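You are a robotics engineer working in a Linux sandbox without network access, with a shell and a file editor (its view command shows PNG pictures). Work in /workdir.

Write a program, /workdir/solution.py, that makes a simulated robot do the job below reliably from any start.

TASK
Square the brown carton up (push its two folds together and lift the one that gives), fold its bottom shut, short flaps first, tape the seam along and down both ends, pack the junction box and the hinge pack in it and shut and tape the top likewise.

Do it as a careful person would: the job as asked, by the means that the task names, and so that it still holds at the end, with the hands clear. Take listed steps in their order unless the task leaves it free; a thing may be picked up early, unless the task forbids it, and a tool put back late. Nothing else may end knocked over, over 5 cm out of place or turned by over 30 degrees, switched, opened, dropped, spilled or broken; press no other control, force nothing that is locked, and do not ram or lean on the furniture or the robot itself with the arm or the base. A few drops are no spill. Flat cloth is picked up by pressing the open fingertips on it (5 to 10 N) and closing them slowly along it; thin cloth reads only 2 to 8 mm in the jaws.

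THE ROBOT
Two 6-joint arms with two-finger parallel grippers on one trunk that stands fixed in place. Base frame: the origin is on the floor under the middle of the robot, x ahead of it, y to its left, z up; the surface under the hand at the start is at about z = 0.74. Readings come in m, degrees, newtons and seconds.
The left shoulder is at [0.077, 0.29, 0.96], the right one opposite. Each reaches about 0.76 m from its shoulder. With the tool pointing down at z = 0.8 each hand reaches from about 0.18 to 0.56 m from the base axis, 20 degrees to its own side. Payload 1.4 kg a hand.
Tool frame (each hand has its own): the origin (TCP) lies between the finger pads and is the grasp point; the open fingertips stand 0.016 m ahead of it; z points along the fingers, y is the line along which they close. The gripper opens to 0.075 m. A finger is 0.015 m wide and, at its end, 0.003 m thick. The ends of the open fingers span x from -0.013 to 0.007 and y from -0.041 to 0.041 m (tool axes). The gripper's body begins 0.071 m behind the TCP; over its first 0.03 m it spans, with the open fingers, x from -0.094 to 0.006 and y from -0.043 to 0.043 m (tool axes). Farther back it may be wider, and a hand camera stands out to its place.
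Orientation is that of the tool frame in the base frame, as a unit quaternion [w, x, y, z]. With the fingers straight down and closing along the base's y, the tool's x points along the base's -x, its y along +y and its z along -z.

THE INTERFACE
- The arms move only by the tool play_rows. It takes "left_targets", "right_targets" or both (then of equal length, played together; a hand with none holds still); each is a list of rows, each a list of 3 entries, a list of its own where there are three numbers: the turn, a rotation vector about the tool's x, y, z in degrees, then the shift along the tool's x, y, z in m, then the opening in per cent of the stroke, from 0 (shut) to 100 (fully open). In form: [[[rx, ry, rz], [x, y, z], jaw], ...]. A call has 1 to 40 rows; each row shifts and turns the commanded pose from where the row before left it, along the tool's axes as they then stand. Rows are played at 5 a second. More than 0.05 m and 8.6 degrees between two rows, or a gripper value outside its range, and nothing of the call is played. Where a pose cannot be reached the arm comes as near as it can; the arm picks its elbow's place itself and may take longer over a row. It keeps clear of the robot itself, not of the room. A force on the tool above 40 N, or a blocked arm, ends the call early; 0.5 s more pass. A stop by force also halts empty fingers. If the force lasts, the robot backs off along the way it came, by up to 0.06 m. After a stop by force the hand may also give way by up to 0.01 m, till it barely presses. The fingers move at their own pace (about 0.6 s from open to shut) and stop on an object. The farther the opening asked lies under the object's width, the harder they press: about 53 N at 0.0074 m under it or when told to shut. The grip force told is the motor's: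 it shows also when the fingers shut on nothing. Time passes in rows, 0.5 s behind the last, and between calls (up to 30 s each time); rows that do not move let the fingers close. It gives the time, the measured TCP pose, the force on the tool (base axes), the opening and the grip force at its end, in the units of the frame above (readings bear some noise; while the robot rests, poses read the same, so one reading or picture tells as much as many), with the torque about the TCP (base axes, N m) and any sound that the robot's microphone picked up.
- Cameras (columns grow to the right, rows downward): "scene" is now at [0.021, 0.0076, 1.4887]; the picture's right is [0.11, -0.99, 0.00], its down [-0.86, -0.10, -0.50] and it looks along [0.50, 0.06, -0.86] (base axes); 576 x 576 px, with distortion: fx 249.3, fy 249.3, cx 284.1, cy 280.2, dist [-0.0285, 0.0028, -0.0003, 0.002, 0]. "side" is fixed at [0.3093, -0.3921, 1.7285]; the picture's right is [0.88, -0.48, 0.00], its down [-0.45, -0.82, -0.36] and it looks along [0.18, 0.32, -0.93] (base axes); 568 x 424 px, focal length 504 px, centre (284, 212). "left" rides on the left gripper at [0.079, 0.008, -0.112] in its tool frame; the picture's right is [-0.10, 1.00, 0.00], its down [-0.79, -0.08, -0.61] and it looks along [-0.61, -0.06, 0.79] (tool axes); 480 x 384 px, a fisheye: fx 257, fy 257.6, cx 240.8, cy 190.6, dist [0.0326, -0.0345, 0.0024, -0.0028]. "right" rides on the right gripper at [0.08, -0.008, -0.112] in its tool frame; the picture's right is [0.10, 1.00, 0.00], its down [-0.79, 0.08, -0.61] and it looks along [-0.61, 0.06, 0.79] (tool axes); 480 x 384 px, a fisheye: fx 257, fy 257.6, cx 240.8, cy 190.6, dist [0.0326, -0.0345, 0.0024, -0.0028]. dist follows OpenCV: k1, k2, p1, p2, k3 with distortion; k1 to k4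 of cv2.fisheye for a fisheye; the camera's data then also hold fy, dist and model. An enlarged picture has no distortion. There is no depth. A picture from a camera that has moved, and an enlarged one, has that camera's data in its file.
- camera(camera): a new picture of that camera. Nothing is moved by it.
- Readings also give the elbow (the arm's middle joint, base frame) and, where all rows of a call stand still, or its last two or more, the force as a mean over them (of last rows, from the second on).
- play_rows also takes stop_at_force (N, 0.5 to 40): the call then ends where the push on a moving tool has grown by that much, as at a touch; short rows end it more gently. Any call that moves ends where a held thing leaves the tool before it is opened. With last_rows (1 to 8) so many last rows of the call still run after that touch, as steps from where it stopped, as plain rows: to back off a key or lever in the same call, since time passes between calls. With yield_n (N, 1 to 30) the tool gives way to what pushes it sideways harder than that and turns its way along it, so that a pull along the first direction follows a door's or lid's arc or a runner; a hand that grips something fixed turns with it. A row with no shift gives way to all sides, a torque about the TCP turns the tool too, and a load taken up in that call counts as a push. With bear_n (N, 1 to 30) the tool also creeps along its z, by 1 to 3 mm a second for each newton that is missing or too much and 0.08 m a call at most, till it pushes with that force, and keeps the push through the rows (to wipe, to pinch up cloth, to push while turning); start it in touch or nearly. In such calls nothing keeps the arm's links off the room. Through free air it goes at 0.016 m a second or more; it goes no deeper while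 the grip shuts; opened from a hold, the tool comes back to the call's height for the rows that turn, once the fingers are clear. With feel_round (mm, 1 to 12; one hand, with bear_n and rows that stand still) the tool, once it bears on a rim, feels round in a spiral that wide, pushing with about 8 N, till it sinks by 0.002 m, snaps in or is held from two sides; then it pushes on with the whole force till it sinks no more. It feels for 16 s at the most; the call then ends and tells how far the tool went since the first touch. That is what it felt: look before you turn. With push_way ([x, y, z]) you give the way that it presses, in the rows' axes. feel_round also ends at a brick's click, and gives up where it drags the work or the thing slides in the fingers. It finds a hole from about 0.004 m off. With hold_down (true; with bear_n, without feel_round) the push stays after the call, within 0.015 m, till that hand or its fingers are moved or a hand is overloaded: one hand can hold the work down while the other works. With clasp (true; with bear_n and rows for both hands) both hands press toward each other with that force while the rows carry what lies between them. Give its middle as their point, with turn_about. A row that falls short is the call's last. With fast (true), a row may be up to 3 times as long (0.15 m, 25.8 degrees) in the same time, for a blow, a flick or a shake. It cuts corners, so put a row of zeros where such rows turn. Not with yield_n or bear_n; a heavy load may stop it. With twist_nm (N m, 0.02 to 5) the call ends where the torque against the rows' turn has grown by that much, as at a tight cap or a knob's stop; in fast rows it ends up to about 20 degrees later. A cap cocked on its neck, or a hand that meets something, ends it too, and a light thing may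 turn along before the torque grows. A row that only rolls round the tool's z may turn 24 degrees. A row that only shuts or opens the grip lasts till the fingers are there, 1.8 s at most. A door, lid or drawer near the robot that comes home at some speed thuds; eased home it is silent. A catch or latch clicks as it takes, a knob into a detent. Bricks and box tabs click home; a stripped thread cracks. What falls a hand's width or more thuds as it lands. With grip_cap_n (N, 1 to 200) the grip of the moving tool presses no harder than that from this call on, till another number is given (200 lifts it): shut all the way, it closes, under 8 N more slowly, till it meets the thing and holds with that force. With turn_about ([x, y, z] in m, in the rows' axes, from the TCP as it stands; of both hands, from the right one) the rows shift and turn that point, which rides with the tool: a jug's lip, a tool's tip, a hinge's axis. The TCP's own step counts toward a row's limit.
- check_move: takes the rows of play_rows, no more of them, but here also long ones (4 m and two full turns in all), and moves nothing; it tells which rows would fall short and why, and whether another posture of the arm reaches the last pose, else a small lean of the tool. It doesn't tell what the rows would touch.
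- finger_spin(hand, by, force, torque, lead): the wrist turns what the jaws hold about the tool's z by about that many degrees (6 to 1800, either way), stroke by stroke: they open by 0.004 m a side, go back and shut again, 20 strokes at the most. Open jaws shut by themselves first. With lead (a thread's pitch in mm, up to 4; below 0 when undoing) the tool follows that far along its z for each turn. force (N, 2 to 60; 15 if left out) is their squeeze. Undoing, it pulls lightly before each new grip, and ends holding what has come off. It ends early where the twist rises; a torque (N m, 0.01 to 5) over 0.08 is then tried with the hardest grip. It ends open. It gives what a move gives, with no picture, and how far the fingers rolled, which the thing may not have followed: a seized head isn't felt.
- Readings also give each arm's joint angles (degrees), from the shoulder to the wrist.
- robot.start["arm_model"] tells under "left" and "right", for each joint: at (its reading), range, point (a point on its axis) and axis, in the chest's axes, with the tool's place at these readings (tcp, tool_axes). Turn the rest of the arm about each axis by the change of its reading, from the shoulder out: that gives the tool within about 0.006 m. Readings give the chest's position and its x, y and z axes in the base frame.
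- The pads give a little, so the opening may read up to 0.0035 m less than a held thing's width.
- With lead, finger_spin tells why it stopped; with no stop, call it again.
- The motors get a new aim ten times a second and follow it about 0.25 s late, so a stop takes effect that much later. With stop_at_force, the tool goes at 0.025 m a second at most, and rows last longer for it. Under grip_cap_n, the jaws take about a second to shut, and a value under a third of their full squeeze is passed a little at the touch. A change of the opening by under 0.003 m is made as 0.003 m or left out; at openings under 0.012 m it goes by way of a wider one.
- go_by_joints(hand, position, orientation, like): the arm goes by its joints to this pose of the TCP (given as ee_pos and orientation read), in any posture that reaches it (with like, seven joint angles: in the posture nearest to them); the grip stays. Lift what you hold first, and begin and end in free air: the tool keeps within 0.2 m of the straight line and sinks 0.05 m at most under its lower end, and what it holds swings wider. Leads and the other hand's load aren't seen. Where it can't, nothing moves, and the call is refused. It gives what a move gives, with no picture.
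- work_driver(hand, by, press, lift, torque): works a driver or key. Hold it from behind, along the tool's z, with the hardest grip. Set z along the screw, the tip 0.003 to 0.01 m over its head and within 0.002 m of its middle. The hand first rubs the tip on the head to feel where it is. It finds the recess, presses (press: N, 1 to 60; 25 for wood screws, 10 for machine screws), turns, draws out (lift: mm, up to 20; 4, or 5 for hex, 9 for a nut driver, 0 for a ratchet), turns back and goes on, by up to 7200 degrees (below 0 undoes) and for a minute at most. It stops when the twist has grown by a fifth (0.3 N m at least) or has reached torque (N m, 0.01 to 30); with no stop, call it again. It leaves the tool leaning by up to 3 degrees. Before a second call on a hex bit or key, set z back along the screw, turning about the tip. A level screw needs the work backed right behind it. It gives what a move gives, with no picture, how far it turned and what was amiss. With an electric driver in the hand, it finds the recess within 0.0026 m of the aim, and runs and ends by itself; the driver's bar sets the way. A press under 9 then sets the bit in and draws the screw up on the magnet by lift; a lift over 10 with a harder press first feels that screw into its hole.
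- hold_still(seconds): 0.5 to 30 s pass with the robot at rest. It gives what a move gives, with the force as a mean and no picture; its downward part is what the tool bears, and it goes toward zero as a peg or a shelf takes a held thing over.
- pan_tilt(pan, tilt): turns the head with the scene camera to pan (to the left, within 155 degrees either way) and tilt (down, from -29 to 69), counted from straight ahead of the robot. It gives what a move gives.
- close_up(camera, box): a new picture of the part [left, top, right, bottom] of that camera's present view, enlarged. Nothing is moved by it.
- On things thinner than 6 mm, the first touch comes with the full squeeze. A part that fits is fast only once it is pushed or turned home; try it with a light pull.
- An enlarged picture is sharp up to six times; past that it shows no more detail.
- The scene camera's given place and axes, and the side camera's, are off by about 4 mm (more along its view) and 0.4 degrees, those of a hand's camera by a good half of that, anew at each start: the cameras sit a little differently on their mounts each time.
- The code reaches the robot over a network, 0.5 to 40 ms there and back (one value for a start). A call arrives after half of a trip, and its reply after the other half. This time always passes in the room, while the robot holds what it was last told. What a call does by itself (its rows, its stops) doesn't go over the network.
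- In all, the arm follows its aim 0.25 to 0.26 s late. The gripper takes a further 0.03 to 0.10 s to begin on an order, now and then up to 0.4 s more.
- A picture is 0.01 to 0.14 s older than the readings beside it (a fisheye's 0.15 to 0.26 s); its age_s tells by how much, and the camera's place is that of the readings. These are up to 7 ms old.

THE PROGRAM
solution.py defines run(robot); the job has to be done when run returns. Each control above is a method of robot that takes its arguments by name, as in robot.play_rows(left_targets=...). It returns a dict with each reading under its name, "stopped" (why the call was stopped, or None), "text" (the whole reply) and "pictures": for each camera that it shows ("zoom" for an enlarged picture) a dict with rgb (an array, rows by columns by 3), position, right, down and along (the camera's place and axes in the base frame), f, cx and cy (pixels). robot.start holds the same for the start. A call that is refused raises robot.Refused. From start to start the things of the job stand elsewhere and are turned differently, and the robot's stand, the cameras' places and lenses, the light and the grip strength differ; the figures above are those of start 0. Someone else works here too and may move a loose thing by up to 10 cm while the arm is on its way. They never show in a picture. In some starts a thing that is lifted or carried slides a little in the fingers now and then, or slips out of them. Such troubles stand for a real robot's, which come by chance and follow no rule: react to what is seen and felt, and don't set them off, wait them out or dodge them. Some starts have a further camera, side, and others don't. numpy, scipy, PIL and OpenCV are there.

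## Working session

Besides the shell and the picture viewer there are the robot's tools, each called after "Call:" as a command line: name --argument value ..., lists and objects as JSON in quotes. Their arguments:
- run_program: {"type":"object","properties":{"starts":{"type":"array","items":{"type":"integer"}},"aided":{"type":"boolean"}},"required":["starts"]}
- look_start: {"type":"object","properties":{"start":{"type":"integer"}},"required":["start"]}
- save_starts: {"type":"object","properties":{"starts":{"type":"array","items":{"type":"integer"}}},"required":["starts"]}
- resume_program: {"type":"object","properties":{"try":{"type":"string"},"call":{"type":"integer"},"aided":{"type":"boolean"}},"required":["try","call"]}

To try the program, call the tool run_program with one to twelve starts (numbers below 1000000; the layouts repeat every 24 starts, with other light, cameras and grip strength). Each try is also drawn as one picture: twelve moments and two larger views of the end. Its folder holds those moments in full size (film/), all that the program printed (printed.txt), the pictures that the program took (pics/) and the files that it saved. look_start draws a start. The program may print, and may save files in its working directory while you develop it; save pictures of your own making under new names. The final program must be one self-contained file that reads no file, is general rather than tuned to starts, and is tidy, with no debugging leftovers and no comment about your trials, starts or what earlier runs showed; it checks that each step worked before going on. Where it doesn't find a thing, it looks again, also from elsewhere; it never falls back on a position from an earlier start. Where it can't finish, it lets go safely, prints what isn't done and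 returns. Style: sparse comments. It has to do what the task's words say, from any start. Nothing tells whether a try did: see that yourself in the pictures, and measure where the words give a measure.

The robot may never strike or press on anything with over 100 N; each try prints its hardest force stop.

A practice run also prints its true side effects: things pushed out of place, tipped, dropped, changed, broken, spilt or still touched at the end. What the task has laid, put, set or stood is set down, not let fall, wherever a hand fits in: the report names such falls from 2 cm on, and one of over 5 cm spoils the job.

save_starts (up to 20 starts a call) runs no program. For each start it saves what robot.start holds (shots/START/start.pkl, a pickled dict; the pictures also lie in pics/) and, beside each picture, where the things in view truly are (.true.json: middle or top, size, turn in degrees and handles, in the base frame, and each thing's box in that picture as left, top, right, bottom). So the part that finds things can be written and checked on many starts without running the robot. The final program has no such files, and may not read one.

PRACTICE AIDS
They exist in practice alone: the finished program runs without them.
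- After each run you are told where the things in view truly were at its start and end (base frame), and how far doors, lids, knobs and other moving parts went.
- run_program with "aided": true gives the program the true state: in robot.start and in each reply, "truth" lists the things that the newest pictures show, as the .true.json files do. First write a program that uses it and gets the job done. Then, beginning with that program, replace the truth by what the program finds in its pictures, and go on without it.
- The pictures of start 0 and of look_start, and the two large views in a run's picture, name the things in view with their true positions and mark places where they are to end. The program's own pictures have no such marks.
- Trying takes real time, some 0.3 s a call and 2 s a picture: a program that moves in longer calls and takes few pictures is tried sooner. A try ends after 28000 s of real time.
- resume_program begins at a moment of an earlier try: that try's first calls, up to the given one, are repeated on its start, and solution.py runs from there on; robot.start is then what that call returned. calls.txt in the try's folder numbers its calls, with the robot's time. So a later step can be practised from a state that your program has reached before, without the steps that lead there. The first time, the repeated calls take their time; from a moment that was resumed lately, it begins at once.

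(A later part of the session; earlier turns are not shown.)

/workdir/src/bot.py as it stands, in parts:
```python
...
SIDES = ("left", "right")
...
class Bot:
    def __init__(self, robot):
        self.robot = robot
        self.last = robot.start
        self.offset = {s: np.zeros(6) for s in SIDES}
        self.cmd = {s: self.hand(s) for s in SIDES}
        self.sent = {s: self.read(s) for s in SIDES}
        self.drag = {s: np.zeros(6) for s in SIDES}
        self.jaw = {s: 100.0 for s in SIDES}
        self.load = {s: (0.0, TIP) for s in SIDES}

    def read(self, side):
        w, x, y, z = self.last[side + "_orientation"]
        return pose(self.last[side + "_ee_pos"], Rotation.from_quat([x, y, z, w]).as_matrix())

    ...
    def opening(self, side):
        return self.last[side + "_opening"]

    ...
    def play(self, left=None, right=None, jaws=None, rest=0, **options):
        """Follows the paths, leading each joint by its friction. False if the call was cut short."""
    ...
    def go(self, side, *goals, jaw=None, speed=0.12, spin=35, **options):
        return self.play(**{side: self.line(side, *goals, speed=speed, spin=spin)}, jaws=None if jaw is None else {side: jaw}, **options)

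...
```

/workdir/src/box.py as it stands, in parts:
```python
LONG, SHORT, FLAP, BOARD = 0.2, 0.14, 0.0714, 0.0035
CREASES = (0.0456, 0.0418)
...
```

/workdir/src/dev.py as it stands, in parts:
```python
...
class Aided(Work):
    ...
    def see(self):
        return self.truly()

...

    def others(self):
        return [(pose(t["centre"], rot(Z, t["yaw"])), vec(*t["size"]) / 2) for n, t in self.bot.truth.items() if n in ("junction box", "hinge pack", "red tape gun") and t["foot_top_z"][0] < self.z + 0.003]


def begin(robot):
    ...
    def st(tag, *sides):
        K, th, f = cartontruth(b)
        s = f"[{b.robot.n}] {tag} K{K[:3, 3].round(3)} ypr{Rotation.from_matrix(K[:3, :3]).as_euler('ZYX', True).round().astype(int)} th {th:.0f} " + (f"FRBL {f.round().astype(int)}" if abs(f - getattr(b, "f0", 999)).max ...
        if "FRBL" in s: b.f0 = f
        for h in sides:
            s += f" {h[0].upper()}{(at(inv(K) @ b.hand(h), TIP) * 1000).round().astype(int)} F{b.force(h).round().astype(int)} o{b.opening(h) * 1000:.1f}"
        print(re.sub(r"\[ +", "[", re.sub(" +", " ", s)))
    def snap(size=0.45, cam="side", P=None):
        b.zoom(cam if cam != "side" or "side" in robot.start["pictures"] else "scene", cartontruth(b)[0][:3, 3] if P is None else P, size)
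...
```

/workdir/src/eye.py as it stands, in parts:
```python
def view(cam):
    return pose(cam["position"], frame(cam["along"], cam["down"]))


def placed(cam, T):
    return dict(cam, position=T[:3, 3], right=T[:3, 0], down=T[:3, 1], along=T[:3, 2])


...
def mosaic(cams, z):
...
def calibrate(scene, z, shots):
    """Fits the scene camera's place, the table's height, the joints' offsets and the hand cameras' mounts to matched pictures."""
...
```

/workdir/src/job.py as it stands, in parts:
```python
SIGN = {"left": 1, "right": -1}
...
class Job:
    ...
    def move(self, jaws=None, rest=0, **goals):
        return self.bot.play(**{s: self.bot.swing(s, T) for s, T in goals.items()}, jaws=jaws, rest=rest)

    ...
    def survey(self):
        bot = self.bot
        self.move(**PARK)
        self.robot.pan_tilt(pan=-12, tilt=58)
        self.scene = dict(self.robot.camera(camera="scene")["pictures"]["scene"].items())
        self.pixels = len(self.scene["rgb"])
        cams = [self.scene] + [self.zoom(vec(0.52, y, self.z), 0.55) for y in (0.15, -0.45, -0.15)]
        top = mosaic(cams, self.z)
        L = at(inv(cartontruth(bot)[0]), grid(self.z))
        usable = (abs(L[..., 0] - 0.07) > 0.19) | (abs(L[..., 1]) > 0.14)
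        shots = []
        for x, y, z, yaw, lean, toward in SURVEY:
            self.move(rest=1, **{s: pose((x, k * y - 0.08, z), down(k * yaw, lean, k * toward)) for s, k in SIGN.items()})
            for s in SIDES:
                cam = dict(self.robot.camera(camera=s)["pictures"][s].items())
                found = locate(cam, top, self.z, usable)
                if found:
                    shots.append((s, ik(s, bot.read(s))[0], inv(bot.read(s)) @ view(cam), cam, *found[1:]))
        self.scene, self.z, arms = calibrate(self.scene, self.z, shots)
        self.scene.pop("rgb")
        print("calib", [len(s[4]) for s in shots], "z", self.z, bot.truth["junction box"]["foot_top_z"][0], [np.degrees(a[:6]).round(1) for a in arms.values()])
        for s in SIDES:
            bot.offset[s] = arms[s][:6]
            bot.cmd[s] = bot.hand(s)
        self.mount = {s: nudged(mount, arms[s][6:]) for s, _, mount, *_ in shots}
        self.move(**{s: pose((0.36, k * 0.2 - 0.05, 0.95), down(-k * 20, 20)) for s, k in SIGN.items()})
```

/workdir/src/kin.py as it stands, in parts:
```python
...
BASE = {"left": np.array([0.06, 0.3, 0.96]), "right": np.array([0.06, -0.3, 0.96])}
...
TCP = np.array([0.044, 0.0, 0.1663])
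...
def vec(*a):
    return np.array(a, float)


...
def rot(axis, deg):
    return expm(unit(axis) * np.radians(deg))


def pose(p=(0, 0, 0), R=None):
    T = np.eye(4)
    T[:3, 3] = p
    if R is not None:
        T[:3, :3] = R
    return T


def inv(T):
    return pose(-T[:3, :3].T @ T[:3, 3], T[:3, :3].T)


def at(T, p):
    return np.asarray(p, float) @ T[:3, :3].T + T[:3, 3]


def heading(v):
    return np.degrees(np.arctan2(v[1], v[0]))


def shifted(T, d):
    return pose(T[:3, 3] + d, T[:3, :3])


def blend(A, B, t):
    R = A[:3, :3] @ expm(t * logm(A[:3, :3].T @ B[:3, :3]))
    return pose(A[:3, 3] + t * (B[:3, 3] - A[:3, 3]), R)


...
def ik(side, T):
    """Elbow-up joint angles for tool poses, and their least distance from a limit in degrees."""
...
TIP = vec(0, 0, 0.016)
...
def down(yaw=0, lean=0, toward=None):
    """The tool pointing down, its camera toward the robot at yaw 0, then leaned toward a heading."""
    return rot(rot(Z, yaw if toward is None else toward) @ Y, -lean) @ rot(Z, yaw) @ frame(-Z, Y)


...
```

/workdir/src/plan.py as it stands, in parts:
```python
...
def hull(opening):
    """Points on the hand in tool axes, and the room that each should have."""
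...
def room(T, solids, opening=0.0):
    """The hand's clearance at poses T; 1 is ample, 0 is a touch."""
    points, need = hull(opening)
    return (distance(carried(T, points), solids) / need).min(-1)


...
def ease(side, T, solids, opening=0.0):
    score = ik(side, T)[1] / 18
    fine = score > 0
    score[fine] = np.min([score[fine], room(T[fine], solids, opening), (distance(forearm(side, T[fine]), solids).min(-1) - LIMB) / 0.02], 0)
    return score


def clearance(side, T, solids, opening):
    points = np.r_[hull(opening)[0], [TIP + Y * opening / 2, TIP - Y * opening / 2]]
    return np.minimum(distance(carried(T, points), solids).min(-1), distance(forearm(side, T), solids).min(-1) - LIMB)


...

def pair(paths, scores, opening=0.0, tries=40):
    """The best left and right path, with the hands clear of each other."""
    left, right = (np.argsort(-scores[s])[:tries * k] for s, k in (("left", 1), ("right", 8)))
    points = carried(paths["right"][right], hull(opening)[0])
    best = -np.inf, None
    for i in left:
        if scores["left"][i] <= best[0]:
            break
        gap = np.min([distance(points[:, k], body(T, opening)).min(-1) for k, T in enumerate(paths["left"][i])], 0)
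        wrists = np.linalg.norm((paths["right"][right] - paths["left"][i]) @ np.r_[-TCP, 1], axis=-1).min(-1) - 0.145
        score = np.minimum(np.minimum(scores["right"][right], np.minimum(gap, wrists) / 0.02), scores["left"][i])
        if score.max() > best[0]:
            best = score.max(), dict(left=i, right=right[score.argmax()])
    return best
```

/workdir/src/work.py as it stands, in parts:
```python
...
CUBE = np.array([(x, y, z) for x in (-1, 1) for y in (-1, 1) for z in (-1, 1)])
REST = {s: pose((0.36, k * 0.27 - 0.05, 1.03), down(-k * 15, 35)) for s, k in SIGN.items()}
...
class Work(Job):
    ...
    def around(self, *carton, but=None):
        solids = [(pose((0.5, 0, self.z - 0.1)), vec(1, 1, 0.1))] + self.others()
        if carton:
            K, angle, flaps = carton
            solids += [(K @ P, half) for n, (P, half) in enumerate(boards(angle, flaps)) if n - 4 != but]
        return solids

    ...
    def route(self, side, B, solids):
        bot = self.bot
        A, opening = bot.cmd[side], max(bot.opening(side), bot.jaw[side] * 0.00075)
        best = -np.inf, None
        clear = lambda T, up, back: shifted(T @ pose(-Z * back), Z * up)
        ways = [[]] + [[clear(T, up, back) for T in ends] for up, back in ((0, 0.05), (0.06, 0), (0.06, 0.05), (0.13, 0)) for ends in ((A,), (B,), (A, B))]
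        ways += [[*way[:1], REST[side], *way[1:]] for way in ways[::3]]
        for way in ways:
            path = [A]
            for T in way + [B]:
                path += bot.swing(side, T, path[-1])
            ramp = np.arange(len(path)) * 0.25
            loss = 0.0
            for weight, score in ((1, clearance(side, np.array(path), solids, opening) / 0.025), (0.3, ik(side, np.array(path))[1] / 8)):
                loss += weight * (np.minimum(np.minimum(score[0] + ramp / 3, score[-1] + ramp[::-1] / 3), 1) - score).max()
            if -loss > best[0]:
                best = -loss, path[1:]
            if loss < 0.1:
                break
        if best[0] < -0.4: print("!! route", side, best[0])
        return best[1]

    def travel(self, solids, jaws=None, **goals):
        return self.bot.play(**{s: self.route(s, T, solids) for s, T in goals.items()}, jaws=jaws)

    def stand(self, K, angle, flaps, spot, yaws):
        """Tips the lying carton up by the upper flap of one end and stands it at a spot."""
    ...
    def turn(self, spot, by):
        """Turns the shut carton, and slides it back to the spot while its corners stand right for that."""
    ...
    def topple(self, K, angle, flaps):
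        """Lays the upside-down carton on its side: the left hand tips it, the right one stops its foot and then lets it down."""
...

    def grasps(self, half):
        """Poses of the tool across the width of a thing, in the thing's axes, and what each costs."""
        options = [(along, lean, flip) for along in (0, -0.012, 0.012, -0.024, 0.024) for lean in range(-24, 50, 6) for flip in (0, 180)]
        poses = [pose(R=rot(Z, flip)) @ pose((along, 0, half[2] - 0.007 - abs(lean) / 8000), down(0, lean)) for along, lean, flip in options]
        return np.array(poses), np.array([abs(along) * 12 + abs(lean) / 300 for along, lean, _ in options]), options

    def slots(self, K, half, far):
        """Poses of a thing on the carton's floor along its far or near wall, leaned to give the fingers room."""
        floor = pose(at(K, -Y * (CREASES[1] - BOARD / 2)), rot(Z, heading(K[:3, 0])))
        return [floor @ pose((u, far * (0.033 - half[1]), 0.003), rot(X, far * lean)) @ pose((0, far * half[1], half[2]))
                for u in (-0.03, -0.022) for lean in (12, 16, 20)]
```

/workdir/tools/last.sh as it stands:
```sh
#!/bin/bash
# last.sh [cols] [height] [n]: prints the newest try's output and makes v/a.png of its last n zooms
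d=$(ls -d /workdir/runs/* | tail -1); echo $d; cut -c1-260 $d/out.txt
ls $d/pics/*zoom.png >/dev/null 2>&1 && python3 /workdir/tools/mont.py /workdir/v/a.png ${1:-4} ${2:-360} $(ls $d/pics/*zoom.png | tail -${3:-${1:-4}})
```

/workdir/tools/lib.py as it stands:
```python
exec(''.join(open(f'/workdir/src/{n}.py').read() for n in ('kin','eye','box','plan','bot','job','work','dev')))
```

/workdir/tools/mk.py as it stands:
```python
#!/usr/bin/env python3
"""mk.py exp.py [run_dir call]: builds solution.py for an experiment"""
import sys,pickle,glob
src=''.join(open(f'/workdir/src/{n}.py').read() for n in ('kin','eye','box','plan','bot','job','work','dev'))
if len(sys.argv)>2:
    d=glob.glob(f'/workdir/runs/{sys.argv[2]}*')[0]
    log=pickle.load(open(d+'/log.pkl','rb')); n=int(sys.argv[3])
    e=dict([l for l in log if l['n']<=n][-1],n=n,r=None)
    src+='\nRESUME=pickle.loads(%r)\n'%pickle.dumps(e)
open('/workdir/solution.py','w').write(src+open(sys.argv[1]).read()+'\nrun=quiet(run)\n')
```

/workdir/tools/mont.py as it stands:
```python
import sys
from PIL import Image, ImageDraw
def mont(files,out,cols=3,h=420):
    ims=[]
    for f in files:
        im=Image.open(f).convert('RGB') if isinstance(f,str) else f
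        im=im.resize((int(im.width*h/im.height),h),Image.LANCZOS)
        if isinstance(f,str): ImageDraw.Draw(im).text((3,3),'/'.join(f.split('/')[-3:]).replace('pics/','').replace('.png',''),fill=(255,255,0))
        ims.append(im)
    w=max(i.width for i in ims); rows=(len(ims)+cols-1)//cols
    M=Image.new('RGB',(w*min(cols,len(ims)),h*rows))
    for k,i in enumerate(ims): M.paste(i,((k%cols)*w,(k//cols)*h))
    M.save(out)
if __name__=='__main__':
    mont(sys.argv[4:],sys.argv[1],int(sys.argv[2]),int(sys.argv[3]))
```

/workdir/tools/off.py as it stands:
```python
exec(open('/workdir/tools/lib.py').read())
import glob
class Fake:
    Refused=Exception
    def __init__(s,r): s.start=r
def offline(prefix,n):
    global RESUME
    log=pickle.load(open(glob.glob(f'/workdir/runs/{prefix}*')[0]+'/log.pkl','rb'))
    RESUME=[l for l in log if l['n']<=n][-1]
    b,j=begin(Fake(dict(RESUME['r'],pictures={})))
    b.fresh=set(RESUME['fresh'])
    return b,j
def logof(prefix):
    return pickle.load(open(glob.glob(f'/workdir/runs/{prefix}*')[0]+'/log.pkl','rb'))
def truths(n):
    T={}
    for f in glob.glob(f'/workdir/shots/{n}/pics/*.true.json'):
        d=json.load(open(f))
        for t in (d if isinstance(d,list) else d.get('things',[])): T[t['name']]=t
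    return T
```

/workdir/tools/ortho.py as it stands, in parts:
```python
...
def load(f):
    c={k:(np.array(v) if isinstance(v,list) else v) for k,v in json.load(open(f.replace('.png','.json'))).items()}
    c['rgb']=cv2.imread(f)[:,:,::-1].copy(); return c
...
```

View /workdir/v/lay0.png

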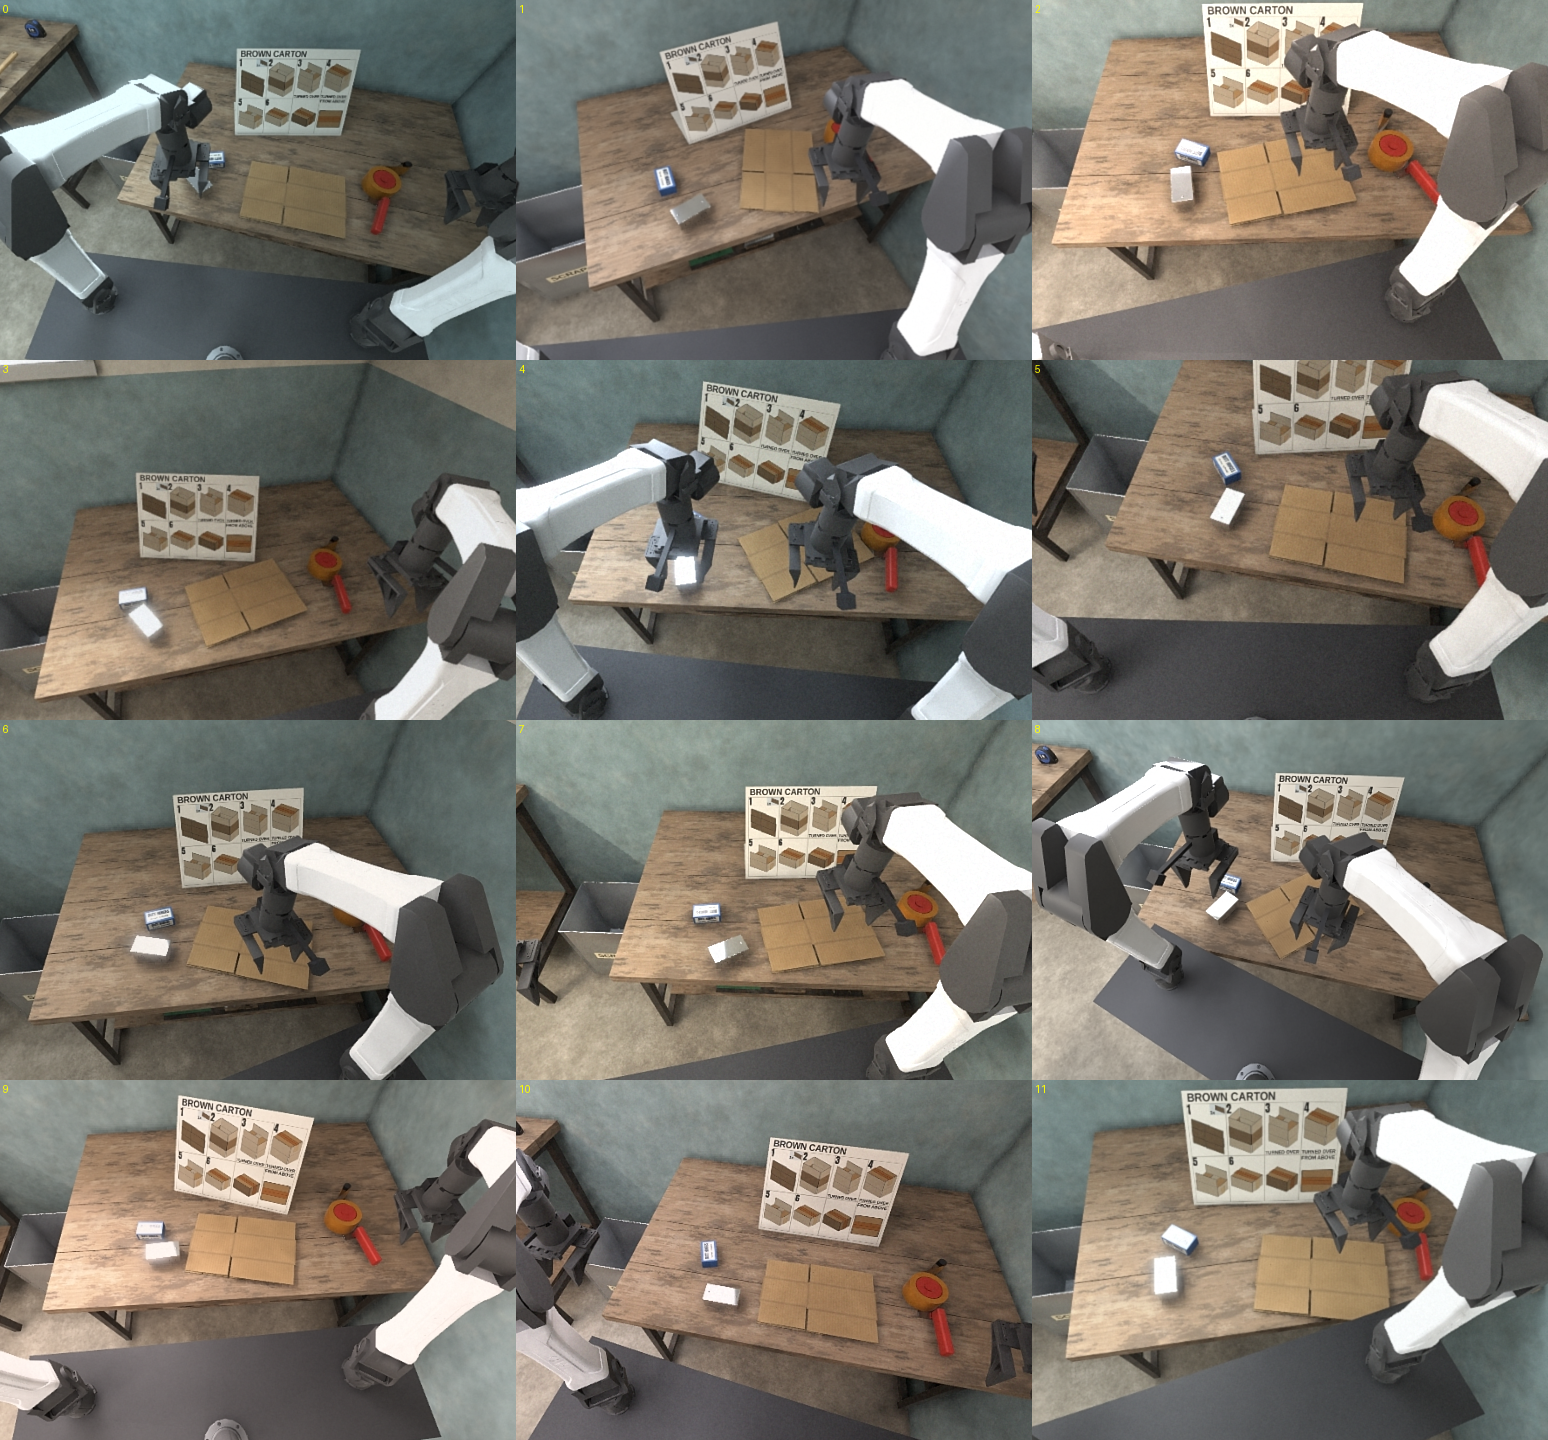

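View /workdir/v/lay1.png

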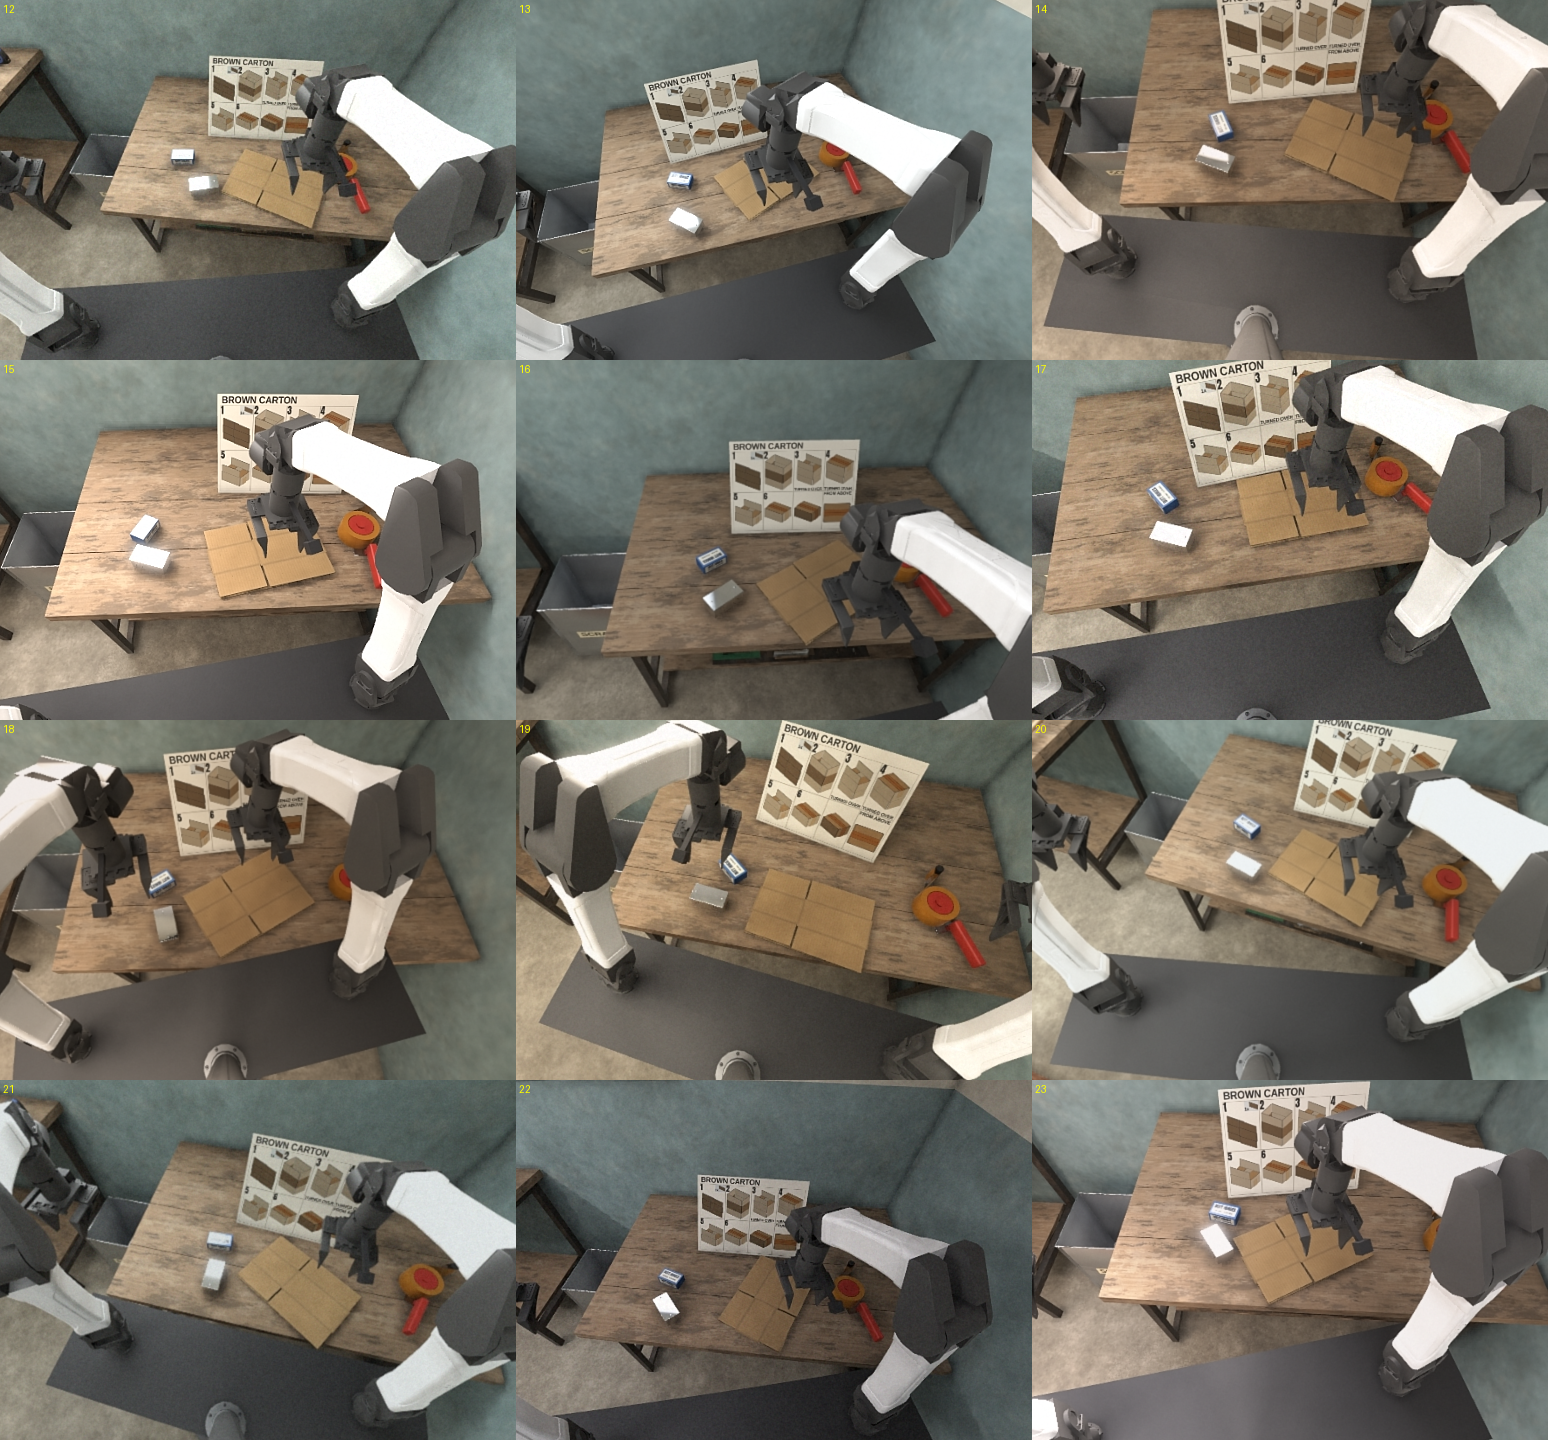

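```bash
cd /workdir; python3 - <<'E'
s=open('src/work.py').read()
i=s.index("    def grasps(self, half):")
s=s[:i]+'''    def slots(self, K, half, far):
        """Ways of a thing onto the carton's floor along its far or near wall, leaned to give the fingers room."""
        floor = pose(at(K, -Y * (CREASES[1] - BOARD / 2)), rot(Z, heading(K[:3, 0])))
        across = np.cross(K[:3, 3] - BASE["left"], Z)
        ends = [floor @ pose((u, far * (0.033 - half[1]), 0.003), rot(X, far * lean)) @ pose((0, far * half[1], half[2])) for u in (-0.03, -0.022) for lean in (12, 16, 20)]
        return [[blend(pose(at(floor, (-0.012, 0, 0.225)), rot(across, lean) @ Q[:3, :3]), Q, t) for t in (0, 0.5, 0.85, 1)] for lean in (15, 30, 45) for Q in ends]

    def grasp(self, side, P, half, ways, solids):
        """The best grip across a thing's width for taking it from P along one of the ways."""
        options = [(along, lean, flip) for along in (0, -0.012, 0.012, -0.024) for lean in range(-24, 62, 6) for flip in (0, 180)]
        grips = np.array([pose(R=rot(Z, flip)) @ pose((along, 0, half[2] - 0.007 - abs(lean) / 8000), down(0, lean)) for along, lean, flip in options])
        take = np.min([ease(side, shifted(P, Z * h) @ grips, solids, 0.075) for h in (0, 0.05)], 0)
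        score = np.array([np.min([take, *(ease(side, Q @ grips, solids, 2 * half[1] + 0.008) for Q in way)], 0) for way in ways])
        score = np.minimum(score, 0.7) - [abs(along) * 8 + abs(lean) / 500 for along, lean, _ in options]
        way, grip = np.unravel_index(score.argmax(), score.shape); print("grasp", side, score.max().round(2), way, options[grip])
        return score.max(), grips[grip], ways[way]

    def carry(self, side, P, half, grip, way, solids):
        bot = self.bot
        self.travel(solids + [(P, half)], {side: 100}, **{**REST, side: shifted(P, Z * 0.05) @ grip})
        bot.go(side, P @ grip, speed=0.07)
        bot.grip(side, 0, grip_cap_n=18); st("taken", side)
        if bot.opening(side) > 0.025:
            bot.load[side], bot.cargo[side] = (1.3, inv(grip)[:3, 3]), at(inv(grip), CUBE * half)
            if bot.go(side, shifted(P, Z * 0.05) @ grip) and self.travel(solids, **{side: way[0] @ grip}) and bot.go(side, *[Q @ grip for Q in way[1:-1]], speed=0.08):
                st("near", side); snap()
                bot.go(side, way[-1] @ grip, speed=0.03); st("down", side)
                bot.load[side] = 0.0, TIP
                bot.grip(side, min(100, (bot.opening(side) + 0.009) / 0.00075))
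                bot.go(side, bot.cmd[side] @ pose(-Z * 0.03), speed=0.04); st("off", side)
                bot.go(side, *[Q @ grip for Q in way[-3::-1]])
        bot.load[side], bot.cargo[side] = (0.0, TIP), np.zeros((0, 3))
        bot.grip(side, 100, grip_cap_n=200)

    def pack(self, name, far):
        K, angle, flaps = self.see()
        P, half = self.good(name)
        solids = self.around(K, angle, flaps, but=name)
        score, grip, way = self.grasp("left", P, half, self.slots(K, half, far), solids)
        self.carry("left", P, half, grip, way, solids)
'''
s=s.replace("+ self.others()\n","+ self.others(but)\n")
s=s.replace("clearance(side, np.array(path), solids, opening)","clearance(side, np.array(path), solids, opening, bot.cargo[side])")
open('src/work.py','w').write(s)
s=open('src/plan.py').read()
s=s.replace('''def clearance(side, T, solids, opening):
    points = np.r_[hull(opening)[0], [TIP + Y * opening / 2, TIP - Y * opening / 2]]''','''def clearance(side, T, solids, opening, cargo):
    points = np.r_[hull(opening)[0], [TIP + Y * opening / 2, TIP - Y * opening / 2], cargo]''')
s=s[:s.index("def pair(")]
open('src/plan.py','w').write(s)
s=open('src/bot.py').read()
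s=s.replace("        self.load = {s: (0.0, TIP) for s in SIDES}\n","        self.load = {s: (0.0, TIP) for s in SIDES}\n        self.cargo = {s: np.zeros((0, 3)) for s in SIDES}\n")
open('src/bot.py','w').write(s)
s=open('src/dev.py').read()
s=s.replace('''    def others(self):
''','''    def good(self, name):
        t = self.bot.truth[name]
        return pose(t["centre"], rot(Z, t["yaw"])), vec(*t["size"]) / 2

    def others(self, but=None):
''').replace('''"red tape gun") and t["foot''','''"red tape gun") and n != but and t["foot''')
open('src/dev.py','w').write(s)
E
cat > exp/e50.py <<'E'

def run(robot):
    b,j=begin(robot)
    K,a,f=j.see()
    K,a,f=j.turn(vec(0.45,0.02,0),-177-heading(K[:3,0]))
    j.topple(K,a,f)
    j.flipped=False
    j.stand(*j.see(),vec(0.48,-0.03,j.z),(-55,-45,-35))
    for name,far in (("hinge pack",-1),("junction box",1)):
        j.pack(name,far); snap(0.4,"scene")
        t=b.truth[name]; print(name,(at(inv(j.see()[0]),t["centre"])*1000).round(),t["yaw"],t["tilt"])
    K,a,f=j.see()
    j.drag=2
    K,a,f=j.turn(vec(0.48,-0.03,0),-108-heading(K[:3,0]))
    snap(0.4,"scene")
E
python3 tools/mk.py exp/e50.py 089 220
```

```text
(no output)
```

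Call:
resume_program --try "089_start10" --call 220 --aided true

```text
start 10: the program ran to its end; ended at 526 s after 56 calls; force stops 0; side effects: none; picture: runs/090_start10/film.png
truly, at the start (base frame, m): brown carton middle [0.485, -0.015, 0.75], turned -84.0 degrees; junction box middle [0.399, 0.188, 0.769], turned -84.0 degrees; brown carton inside top [0.446, -0.019, 0.822], turned -84.0 degrees; hinge pack middle [0.544, 0.283, 0.765], turned 23.0 degrees; brown carton right bottom flap middle [0.425, -0.192, 0.753], turned to -0.0 degrees (shut 90.0, open 0.0); red tape gun middle [0.555, -0.399, 0.777], turned 6.0 degrees; brown carton back bottom flap middle [0.418, -0.162, 0.759], turned to 0.0 degrees (shut 90.0, open 0.0); brown carton back wall middle [0.499, -0.154, 0.759], turned to 178.0 degrees (shut 90.0, open 0.0)
truly, at the end (base frame, m): brown carton middle [0.539, -0.049, 0.796], turned -108.0 degrees; junction box middle [0.504, -0.008, 0.782], turned -108.0 degrees; hinge pack middle [0.453, 0.017, 0.773], turned -108.0 degrees; brown carton right wall middle [0.438, -0.126, 0.796], turned to 88.3 degrees (shut 90.0, open 0.0); brown carton left wall middle [0.501, 0.068, 0.796], turned to 88.3 degrees (shut 90.0, open 0.0); brown carton left top flap middle [0.501, 0.067, 0.873], turned to 1.2 degrees (shut 90.0, open 0.0); brown carton right top flap middle [0.439, -0.126, 0.873], turned to 1.0 degrees (shut 90.0, open 0.0); brown carton right bottom flap middle [0.448, -0.092, 0.754], turned to 89.9 degrees (shut 90.0, open 0.0); brown carton left bottom flap middle [0.491, 0.034, 0.754], turned to 89.8 degrees (shut 90.0, open 0.0); brown carton back wall middle [0.401, -0.009, 0.796], turned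 to 91.7 degrees (shut 90.0, open 0.0); brown carton back top flap middle [0.401, -0.009, 0.877], turned to 1.0 degrees (shut 90.0, open 0.0); brown carton front top flap middle [0.538, -0.049, 0.877], turned to 1.2 degrees (shut 90.0, open 0.0); brown carton back bottom flap middle [0.435, -0.02, 0.75], turned to 90.2 degrees (shut 90.0, open 0.0); brown carton front bottom flap middle [0.505, -0.038, 0.75], turned to 90.2 degrees (shut 90.0, open 0.0); red tape gun middle [0.563, -0.405, 0.777], turned 6.0 degrees; leaflet middle [0.829, -0.04, 0.881], turned -84.0 degrees
truly, parts that move: brown carton right bottom flap turns from 90 (shut) to 0 (open) degrees: -0 at the start, -0 to 90.9 on the way, 89.9 at the end; brown carton back bottom flap turns from 90 (shut) to 0 (open) degrees: 0 at the start, 0 to 90.4 on the way, 90.2 at the end; brown carton back wall turns from 90 (shut) to 0 (open) degrees: 178 at the start, 91.7 to 178 on the way, 91.7 at the end; brown carton left bottom flap turns from 90 (shut) to 0 (open) degrees: 90 at the start, 89.8 to 90.1 on the way, 89.8 at the end; brown carton left wall turns from 90 (shut) to 0 (open) degrees: 88.3 at the start, 88.3 to 88.3 on the way, 88.3 at the end; brown carton front bottom flap turns from 90 (shut) to 0 (open) degrees: 90.2 at the start, 90.2 to 90.4 on the way, 90.2 at the end; brown carton right wall turns from 90 (shut) to 0 (open) degrees: 88.3 at the start, 88.3 to 88.3 on the way, 88.3 at the end; brown carton left top flap turns from 90 (shut) to 0 (open) degrees: -1.2 at the start, -1.2 to 2.7 on the way, 1.2 at the end
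```

```bash
cd /workdir; tools/last.sh 3 330 6 | cut -c1-170
```

```text
/workdir/runs/090_start10
  att left 1.0 [ 0.1 -0.9 -0.5] [-0.2  0.5 -0.8]
  att right 1.0 [ 0.2  0.8 -0.5] [ 0.1 -0.5 -0.8]
[221] ready K[0.438 -0.01 0.865] ypr[81 0 -90] th 88 FRBL [90 91 90 90 -1 1 2 -1] L[135 -15 -37] F[0 0 2] o0.0 R[-133 -19 42] F[3 -2 -1] o0.0
[222] turned -138 K[0.445 -0.022 0.865] ypr[46 0 -90] th 88 L[133 -23 -34] F[-6 -1 0] o0.0 R[-123 -20 60] F[2 3 0] o0.0
  att left 1.0 [ 0.3 -0.9 -0.3] [-0.   0.4 -0.9]
  att right 1.0 [-0.1  0.9 -0.3] [-0.3 -0.3 -0.9]
[223] ready K[0.445 -0.022 0.865] ypr[46 0 -90] th 88 L[54 -20 102] F[0 0 1] o0.0 R[-60 -13 -100] F[1 -1 1] o0.0
[224] turned -177 K[0.447 -0.022 0.865] ypr[5 0 -90] th 88 L[56 -19 99] F[3 -2 -2] o0.0 R[-58 -20 -99] F[-4 2 0] o0.0
0.6795131008981524 [[-1.  -0.1  0.2]
 [ 0.1  0.5  0.8]
 [-0.2  0.8 -0.5]]
0.913331026497241 [[ 0.3 -1.   0.1]
 [-0.9 -0.2  0.4]
 [-0.4 -0.2 -0.9]]
[226] ready K[0.447 -0.022 0.865] ypr[5 0 -90] th 88 L[-2 -22 85] F[-3 1 1] o0.0 R[-2 112 -83] F[1 -2 2] o0.0
[227] tilted K[0.451 -0.066 0.882] ypr[5 0 -73] th 88 L[-1 -32 70] F[-3 3 0] o0.0 R[-2 112 -74] F[0 -2 2] o0.0
[228] catch K[0.454 -0.062 0.884] ypr[-4 0 -63] th 88 FRBL [90 90 90 90 3 1 1 -1] L[-4 -29 72] F[-1 0 1] o0.0 R[3 -90 -19] F[0 0 1] o49.0
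[229] tipped K[0.449 -0.12 0.874] ypr[-4 0 -37] th 88 L[-2 -17 84] F[-4 3 0] o0.0 R[6 -49 65] F[1 0 2] o49.0
[232] down K[0.453 -0.14 0.822] ypr[-5 0 0] th 88 L[-11 86 163] F[2 -1 0] o0.0 R[7 -30 116] F[4 0 1] o49.0
[233] down K[0.453 -0.14 0.822] ypr[-5 0 0] th 88 L[-11 86 163] F[2 -2 1] o0.0 R[19 -86 85] F[0 0 2] o49.0
[234] free K[0.453 -0.14 0.822] ypr[-5 0 0] th 88 L[-11 86 163] F[3 -1 0] o0.0 R[32 -165 96] F[-5 2 -1] o49.0
stand 0.68 left (0, -45, 1) -145.0
[236] in K[0.453 -0.14 0.822] ypr[-5 0 0] th 88 L[0 85 71] F[-3 3 1] o49.3
[237] raised K[0.45 -0.17 0.833] ypr[-5 0 21] th 88 L[0 64 90] F[-3 3 1] o49.3
[238] pinch K[0.451 -0.168 0.835] ypr[-5 0 29] th 88 L[0 71 76] F[-3 3 0] o2.6
[239] over K[0.508 -0.009 0.854] ypr[-54 1 60] th 88 L[1 75 69] F[-6 2 -2] o2.6
[240] down K[0.503 -0.006 0.827] ypr[-55 1 60] th 88 L[2 74 70] F[1 0 0] o2.6
[241] loose K[0.499 -0.009 0.82 ] ypr[-55 0 66] th 88 L[5 90 62] F[-1 0 1] o22.7
[242] stood K[0.486 -0.017 0.796] ypr[-56 0 90] th 88 L[9 86 83] F[4 -1 0] o33.6
[243] free K[0.486 -0.017 0.796] ypr[-56 0 90] th 88 L[10 134 83] F[0 0 -2] o44.5
grasp left 0.35 7 (0, 12, 0)
[246] taken K[0.486 -0.017 0.796] ypr[-56 0 90] th 88 L[-217 -42 -219] F[-1 0 1] o49.3
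[249] near K[0.486 -0.017 0.796] ypr[-56 0 90] th 88 L[-31 2 26] F[-7 3 -2] o49.3
[251] down K[0.486 -0.017 0.796] ypr[-56 0 90] th 88 L[-33 -10 29] F[-7 5 3] o49.3
[253] off K[0.487 -0.017 0.796] ypr[-56 0 90] th 88 L[-36 4 20] F[0 -1 -2] o58.2
hinge pack [-35. -23.  31.] -55.0 0
grasp left 0.38 1 (0, 12, 0)
[259] taken K[0.487 -0.017 0.796] ypr[-56 0 90] th 88 L[-352 -31 -130] F[0 0 1] o41.9
[262] near K[0.487 -0.017 0.796] ypr[-56 0 90] th 88 L[-27 14 -23] F[-5 3 -1] o41.9
[264] down K[0.487 -0.017 0.796] ypr[-56 0 90] th 88 FRBL [90 90 90 90 1 1 1 3] L[-25 -8 -26] F[-6 4 0] o41.9
[266] off K[0.487 -0.017 0.796] ypr[-56 0 90] th 88 L[-36 16 -18] F[5 -3 0] o50.9
junction box [-30. -14. -26.] -55.0 88
  att left 1.0 [ 0.3 -0.9 -0.3] [-0.7  0.  -0.7]
  att right 1.0 [ 0.2  0.9 -0.3] [-0.6 -0.2 -0.8]
[270] ready K[0.487 -0.017 0.796] ypr[-56 0 90] th 88 L[-130 21 -36] F[-4 -1 2] o0.0 R[131 15 40] F[-2 1 1] o0.0
[271] turned -108 K[0.451 -0.011 0.796] ypr[-103 0 90] th 88 L[-130 22 -86] F[-4 -1 1] o0.0 R[124 17 15] F[2 0 -2] o0.0
  margin left 36.0
  margin right 10.0
[272] ready K[0.439 -0.025 0.796] ypr[-102 0 90] th 88 L[-136 14 75] F[3 0 -2] o74.9 R[108 15 -86] F[-5 1 0] o74.9
[273] clamped K[0.443 -0.017 0.796] ypr[-103 0 90] th 88 L[-85 24 42] F[-5 4 2] o74.9 R[83 17 -50] F[6 -5 -1] o74.9
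[274] moved K[0.47 -0.029 0.796] ypr[-108 0 90] th 88 L[-78 19 44] F[-5 4 2] o74.9 R[82 17 -50] F[-3 -2 1] o74.9
[275] centred -108 [0.48 -0.03 0. ] K[0.47 -0.029 0.796] ypr[-108 0 90] th 88 L[-120 15 78] F[2 -1 -2] o74.9 R[123 16 -90] F[-6 1 1] o74.9
```

View /workdir/v/a.png

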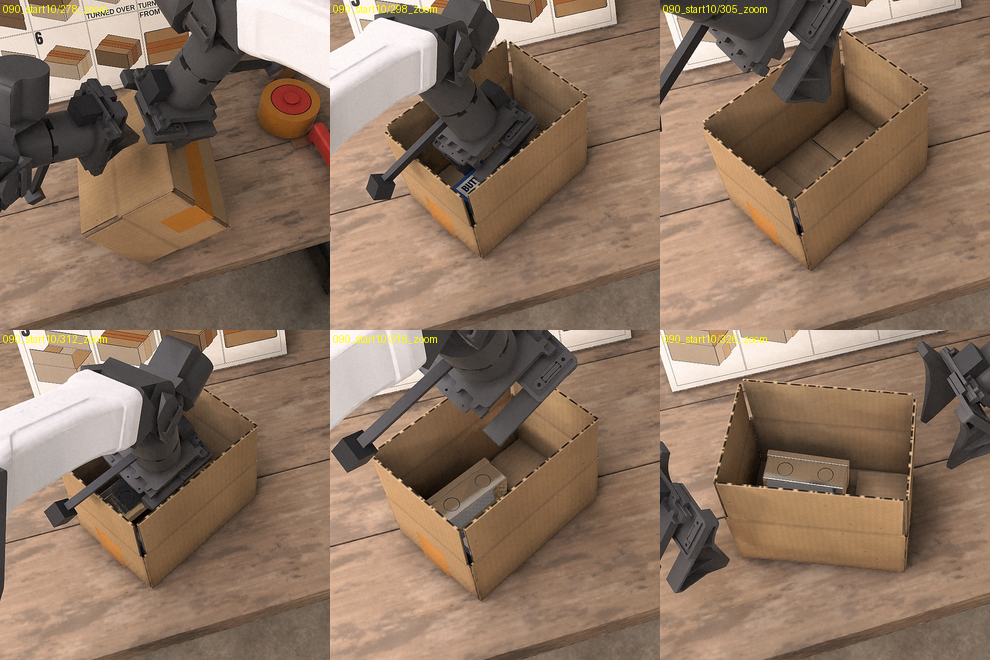

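```bash
cd /workdir; cat > /tmp/t.py <<'E'
exec(open('/workdir/tools/off.py').read())
for l in logof('090'):
    if 255<=l['n']<=260:
        t=l['truth']['junction box']; print(l['n'],t['centre'],t['yaw'],t['tilt'],t['size'],'junction box' in l['fresh'],l['r']['left_ee_pos'],np.array(l['cmd']['left'])[:3,3],l['r']['left_opening'],l['r']['left_force'])
print(l['truth']['junction box'], l['truth']['hinge pack'])
E
python3 /tmp/t.py; ls runs/090*/pics runs/090*/film | head -40; python3 -c "
import cv2
a=cv2.imread('/workdir/runs/090_start10/pics/278_zoom.png'); b=cv2.imread('/workdir/runs/090_start10/pics/326_zoom.png'); print(a.shape)
h=a.shape[0]
import numpy as np
cv2.imwrite('/workdir/v/a.png',np.hstack([cv2.resize(a[int(h*.45):int(h*.85),int(h*.35):int(h*.75)],(450,450)),cv2.resize(b[int(h*.25):int(h*.65),int(h*.25):int(h*.65)],(450,450))]))"
```

```text
255 [0.392, 0.347, 0.769] -85.0 0 [0.102, 0.054, 0.042] True [0.4741, 0.0023, 0.989] [ 0.4783 -0.0033  0.9882] 0.0749 [3.8, -3.0, 1.4]
257 [0.392, 0.347, 0.769] -85.0 0 [0.102, 0.054, 0.042] True [0.3852, 0.3466, 0.8315] [0.392  0.347  0.8315] 0.0749 [3.6, 1.6, -1.3]
258 [0.405, 0.346, 0.781] -77.0 65 [0.102, 0.054, 0.042] True [0.3939, 0.3484, 0.785] [0.392  0.347  0.7815] 0.0749 [0.4, -0.4, 0.9]
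259 [0.389, 0.345, 0.775] -86.0 88 [0.102, 0.054, 0.042] True [0.3883, 0.3473, 0.7817] [0.392  0.347  0.7815] 0.0419 [0.3, 1.1, 1.4]
260 [0.383, 0.344, 0.824] -86.0 90 [0.102, 0.054, 0.042] True [0.3838, 0.3474, 0.8317] [0.392  0.347  0.8315] 0.0419 [-0.3, -0.2, -3.5]
{'name': 'junction box', 'centre': [0.504, -0.008, 0.782], 'size': [0.102, 0.054, 0.042], 'yaw': -108.0, 'tilt': 88, 'foot_top_z': [0.751, 0.813]} {'name': 'hinge pack', 'centre': [0.453, 0.017, 0.773], 'size': [0.085, 0.05, 0.034], 'yaw': -108.0, 'tilt': 0, 'foot_top_z': [0.755, 0.79]}
runs/090_start10/film:
00_226s.png
01_242s.png
02_270s.png
03_288s.png
04_325s.png
05_344s.png
06_383s.png
07_406s.png
08_430s.png
09_453s.png
10_514s.png
11_526s.png

runs/090_start10/pics:
277_scene.json
277_scene.png
278_zoom.json
278_zoom.png
298_zoom.json
298_zoom.png
305_zoom.json
305_zoom.png
312_zoom.json
312_zoom.png
318_zoom.json
318_zoom.png
326_zoom.json
326_zoom.png
(576, 576, 3)
```

View /workdir/v/a.png

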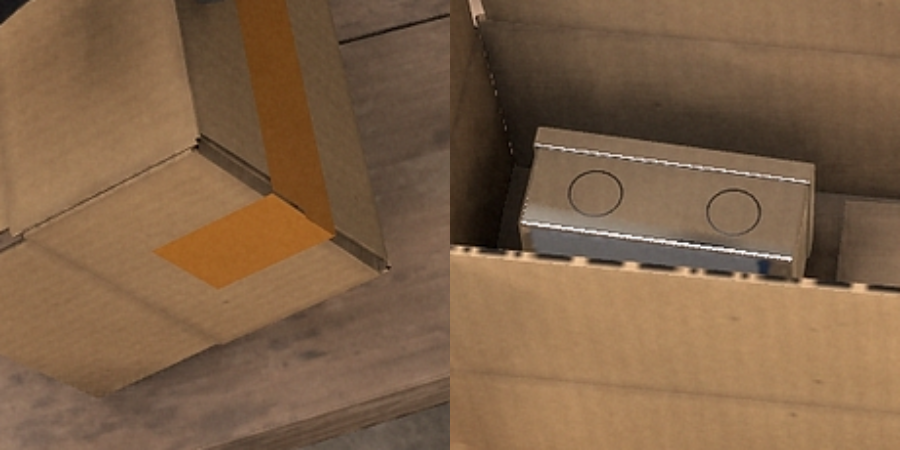

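```bash
cd /workdir; for d in runs/0[0-3]*; do n=$(ls $d/pics 2>/dev/null| grep -c -E "(left|right).png"); [ $n -gt 11 ] && echo $d $n; done
cat > exp/e51.py <<'E'

def run(robot):
    b,j=begin(robot)
    j.survey()
    rng=np.random.default_rng(1); shots=[]
    for i in range(36):
        goals={}
        for s,k in SIGN.items():
            while True:
                p=vec(rng.uniform(0.34,0.56),k*rng.uniform(0.13,0.4)-0.1,rng.uniform(0.84,0.94))
                yaw=-k*rng.uniform(-60,120); lean=rng.uniform(0,70) if i%2 else rng.uniform(0,20)
                T=pose(p,down(yaw,lean,yaw+rng.uniform(-90,90)))
                V=T@j.mount[s]; look=V[:3,3]+V[:3,2]*(j.z-V[2,3])/V[2,2]
                if ik(s,T)[1]>8 and V[2,2]<-0.45 and look[0]>0.36 and k*(at(T,-TCP)[1]+0.1)>0.11 and k*(V[1,3]+0.1)>0.06 and clearance(s,T[None],j.around(),0.075,np.zeros((0,3)))[0]>0.03: break
            goals[s]=T
        j.travel(j.around(),**goals); b.play(left=[goals["left"]],right=[goals["right"]],rest=1)
        for s in SIDES:
            cam=dict(robot.camera(camera=s)["pictures"][s].items())
            shots.append((s,ik(s,b.read(s))[0],inv(b.read(s))@view(cam),cam,b.drag[s]))
    pickle.dump(dict(shots=shots,top=j.top,scene=j.scene,z=j.z,offset=b.offset,mount=j.mount),open("cal.pkl","wb"))
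    j.move(**{s:pose((0.25,k*0.55,1.15),down(k*70,85)) for s,k in SIGN.items()})
    robot.pan_tilt(pan=120,tilt=0)
E
python3 - <<'E'
s=open('/workdir/src/job.py').read()
s=s.replace('''        self.scene, self.z, arms = calibrate(self.scene, self.z, shots)
''','''        self.scene, self.z, arms = calibrate(self.scene, self.z, shots)
        self.top = mosaic([placed(cam, view(self.scene)) for cam in cams], self.z), usable
''')
open('/workdir/src/job.py','w').write(s)
E
python3 tools/mk.py exp/e51.py
```

```text
runs/028_start10 50
runs/028_start19 50
runs/028_start5 50
runs/030_start10 12
```

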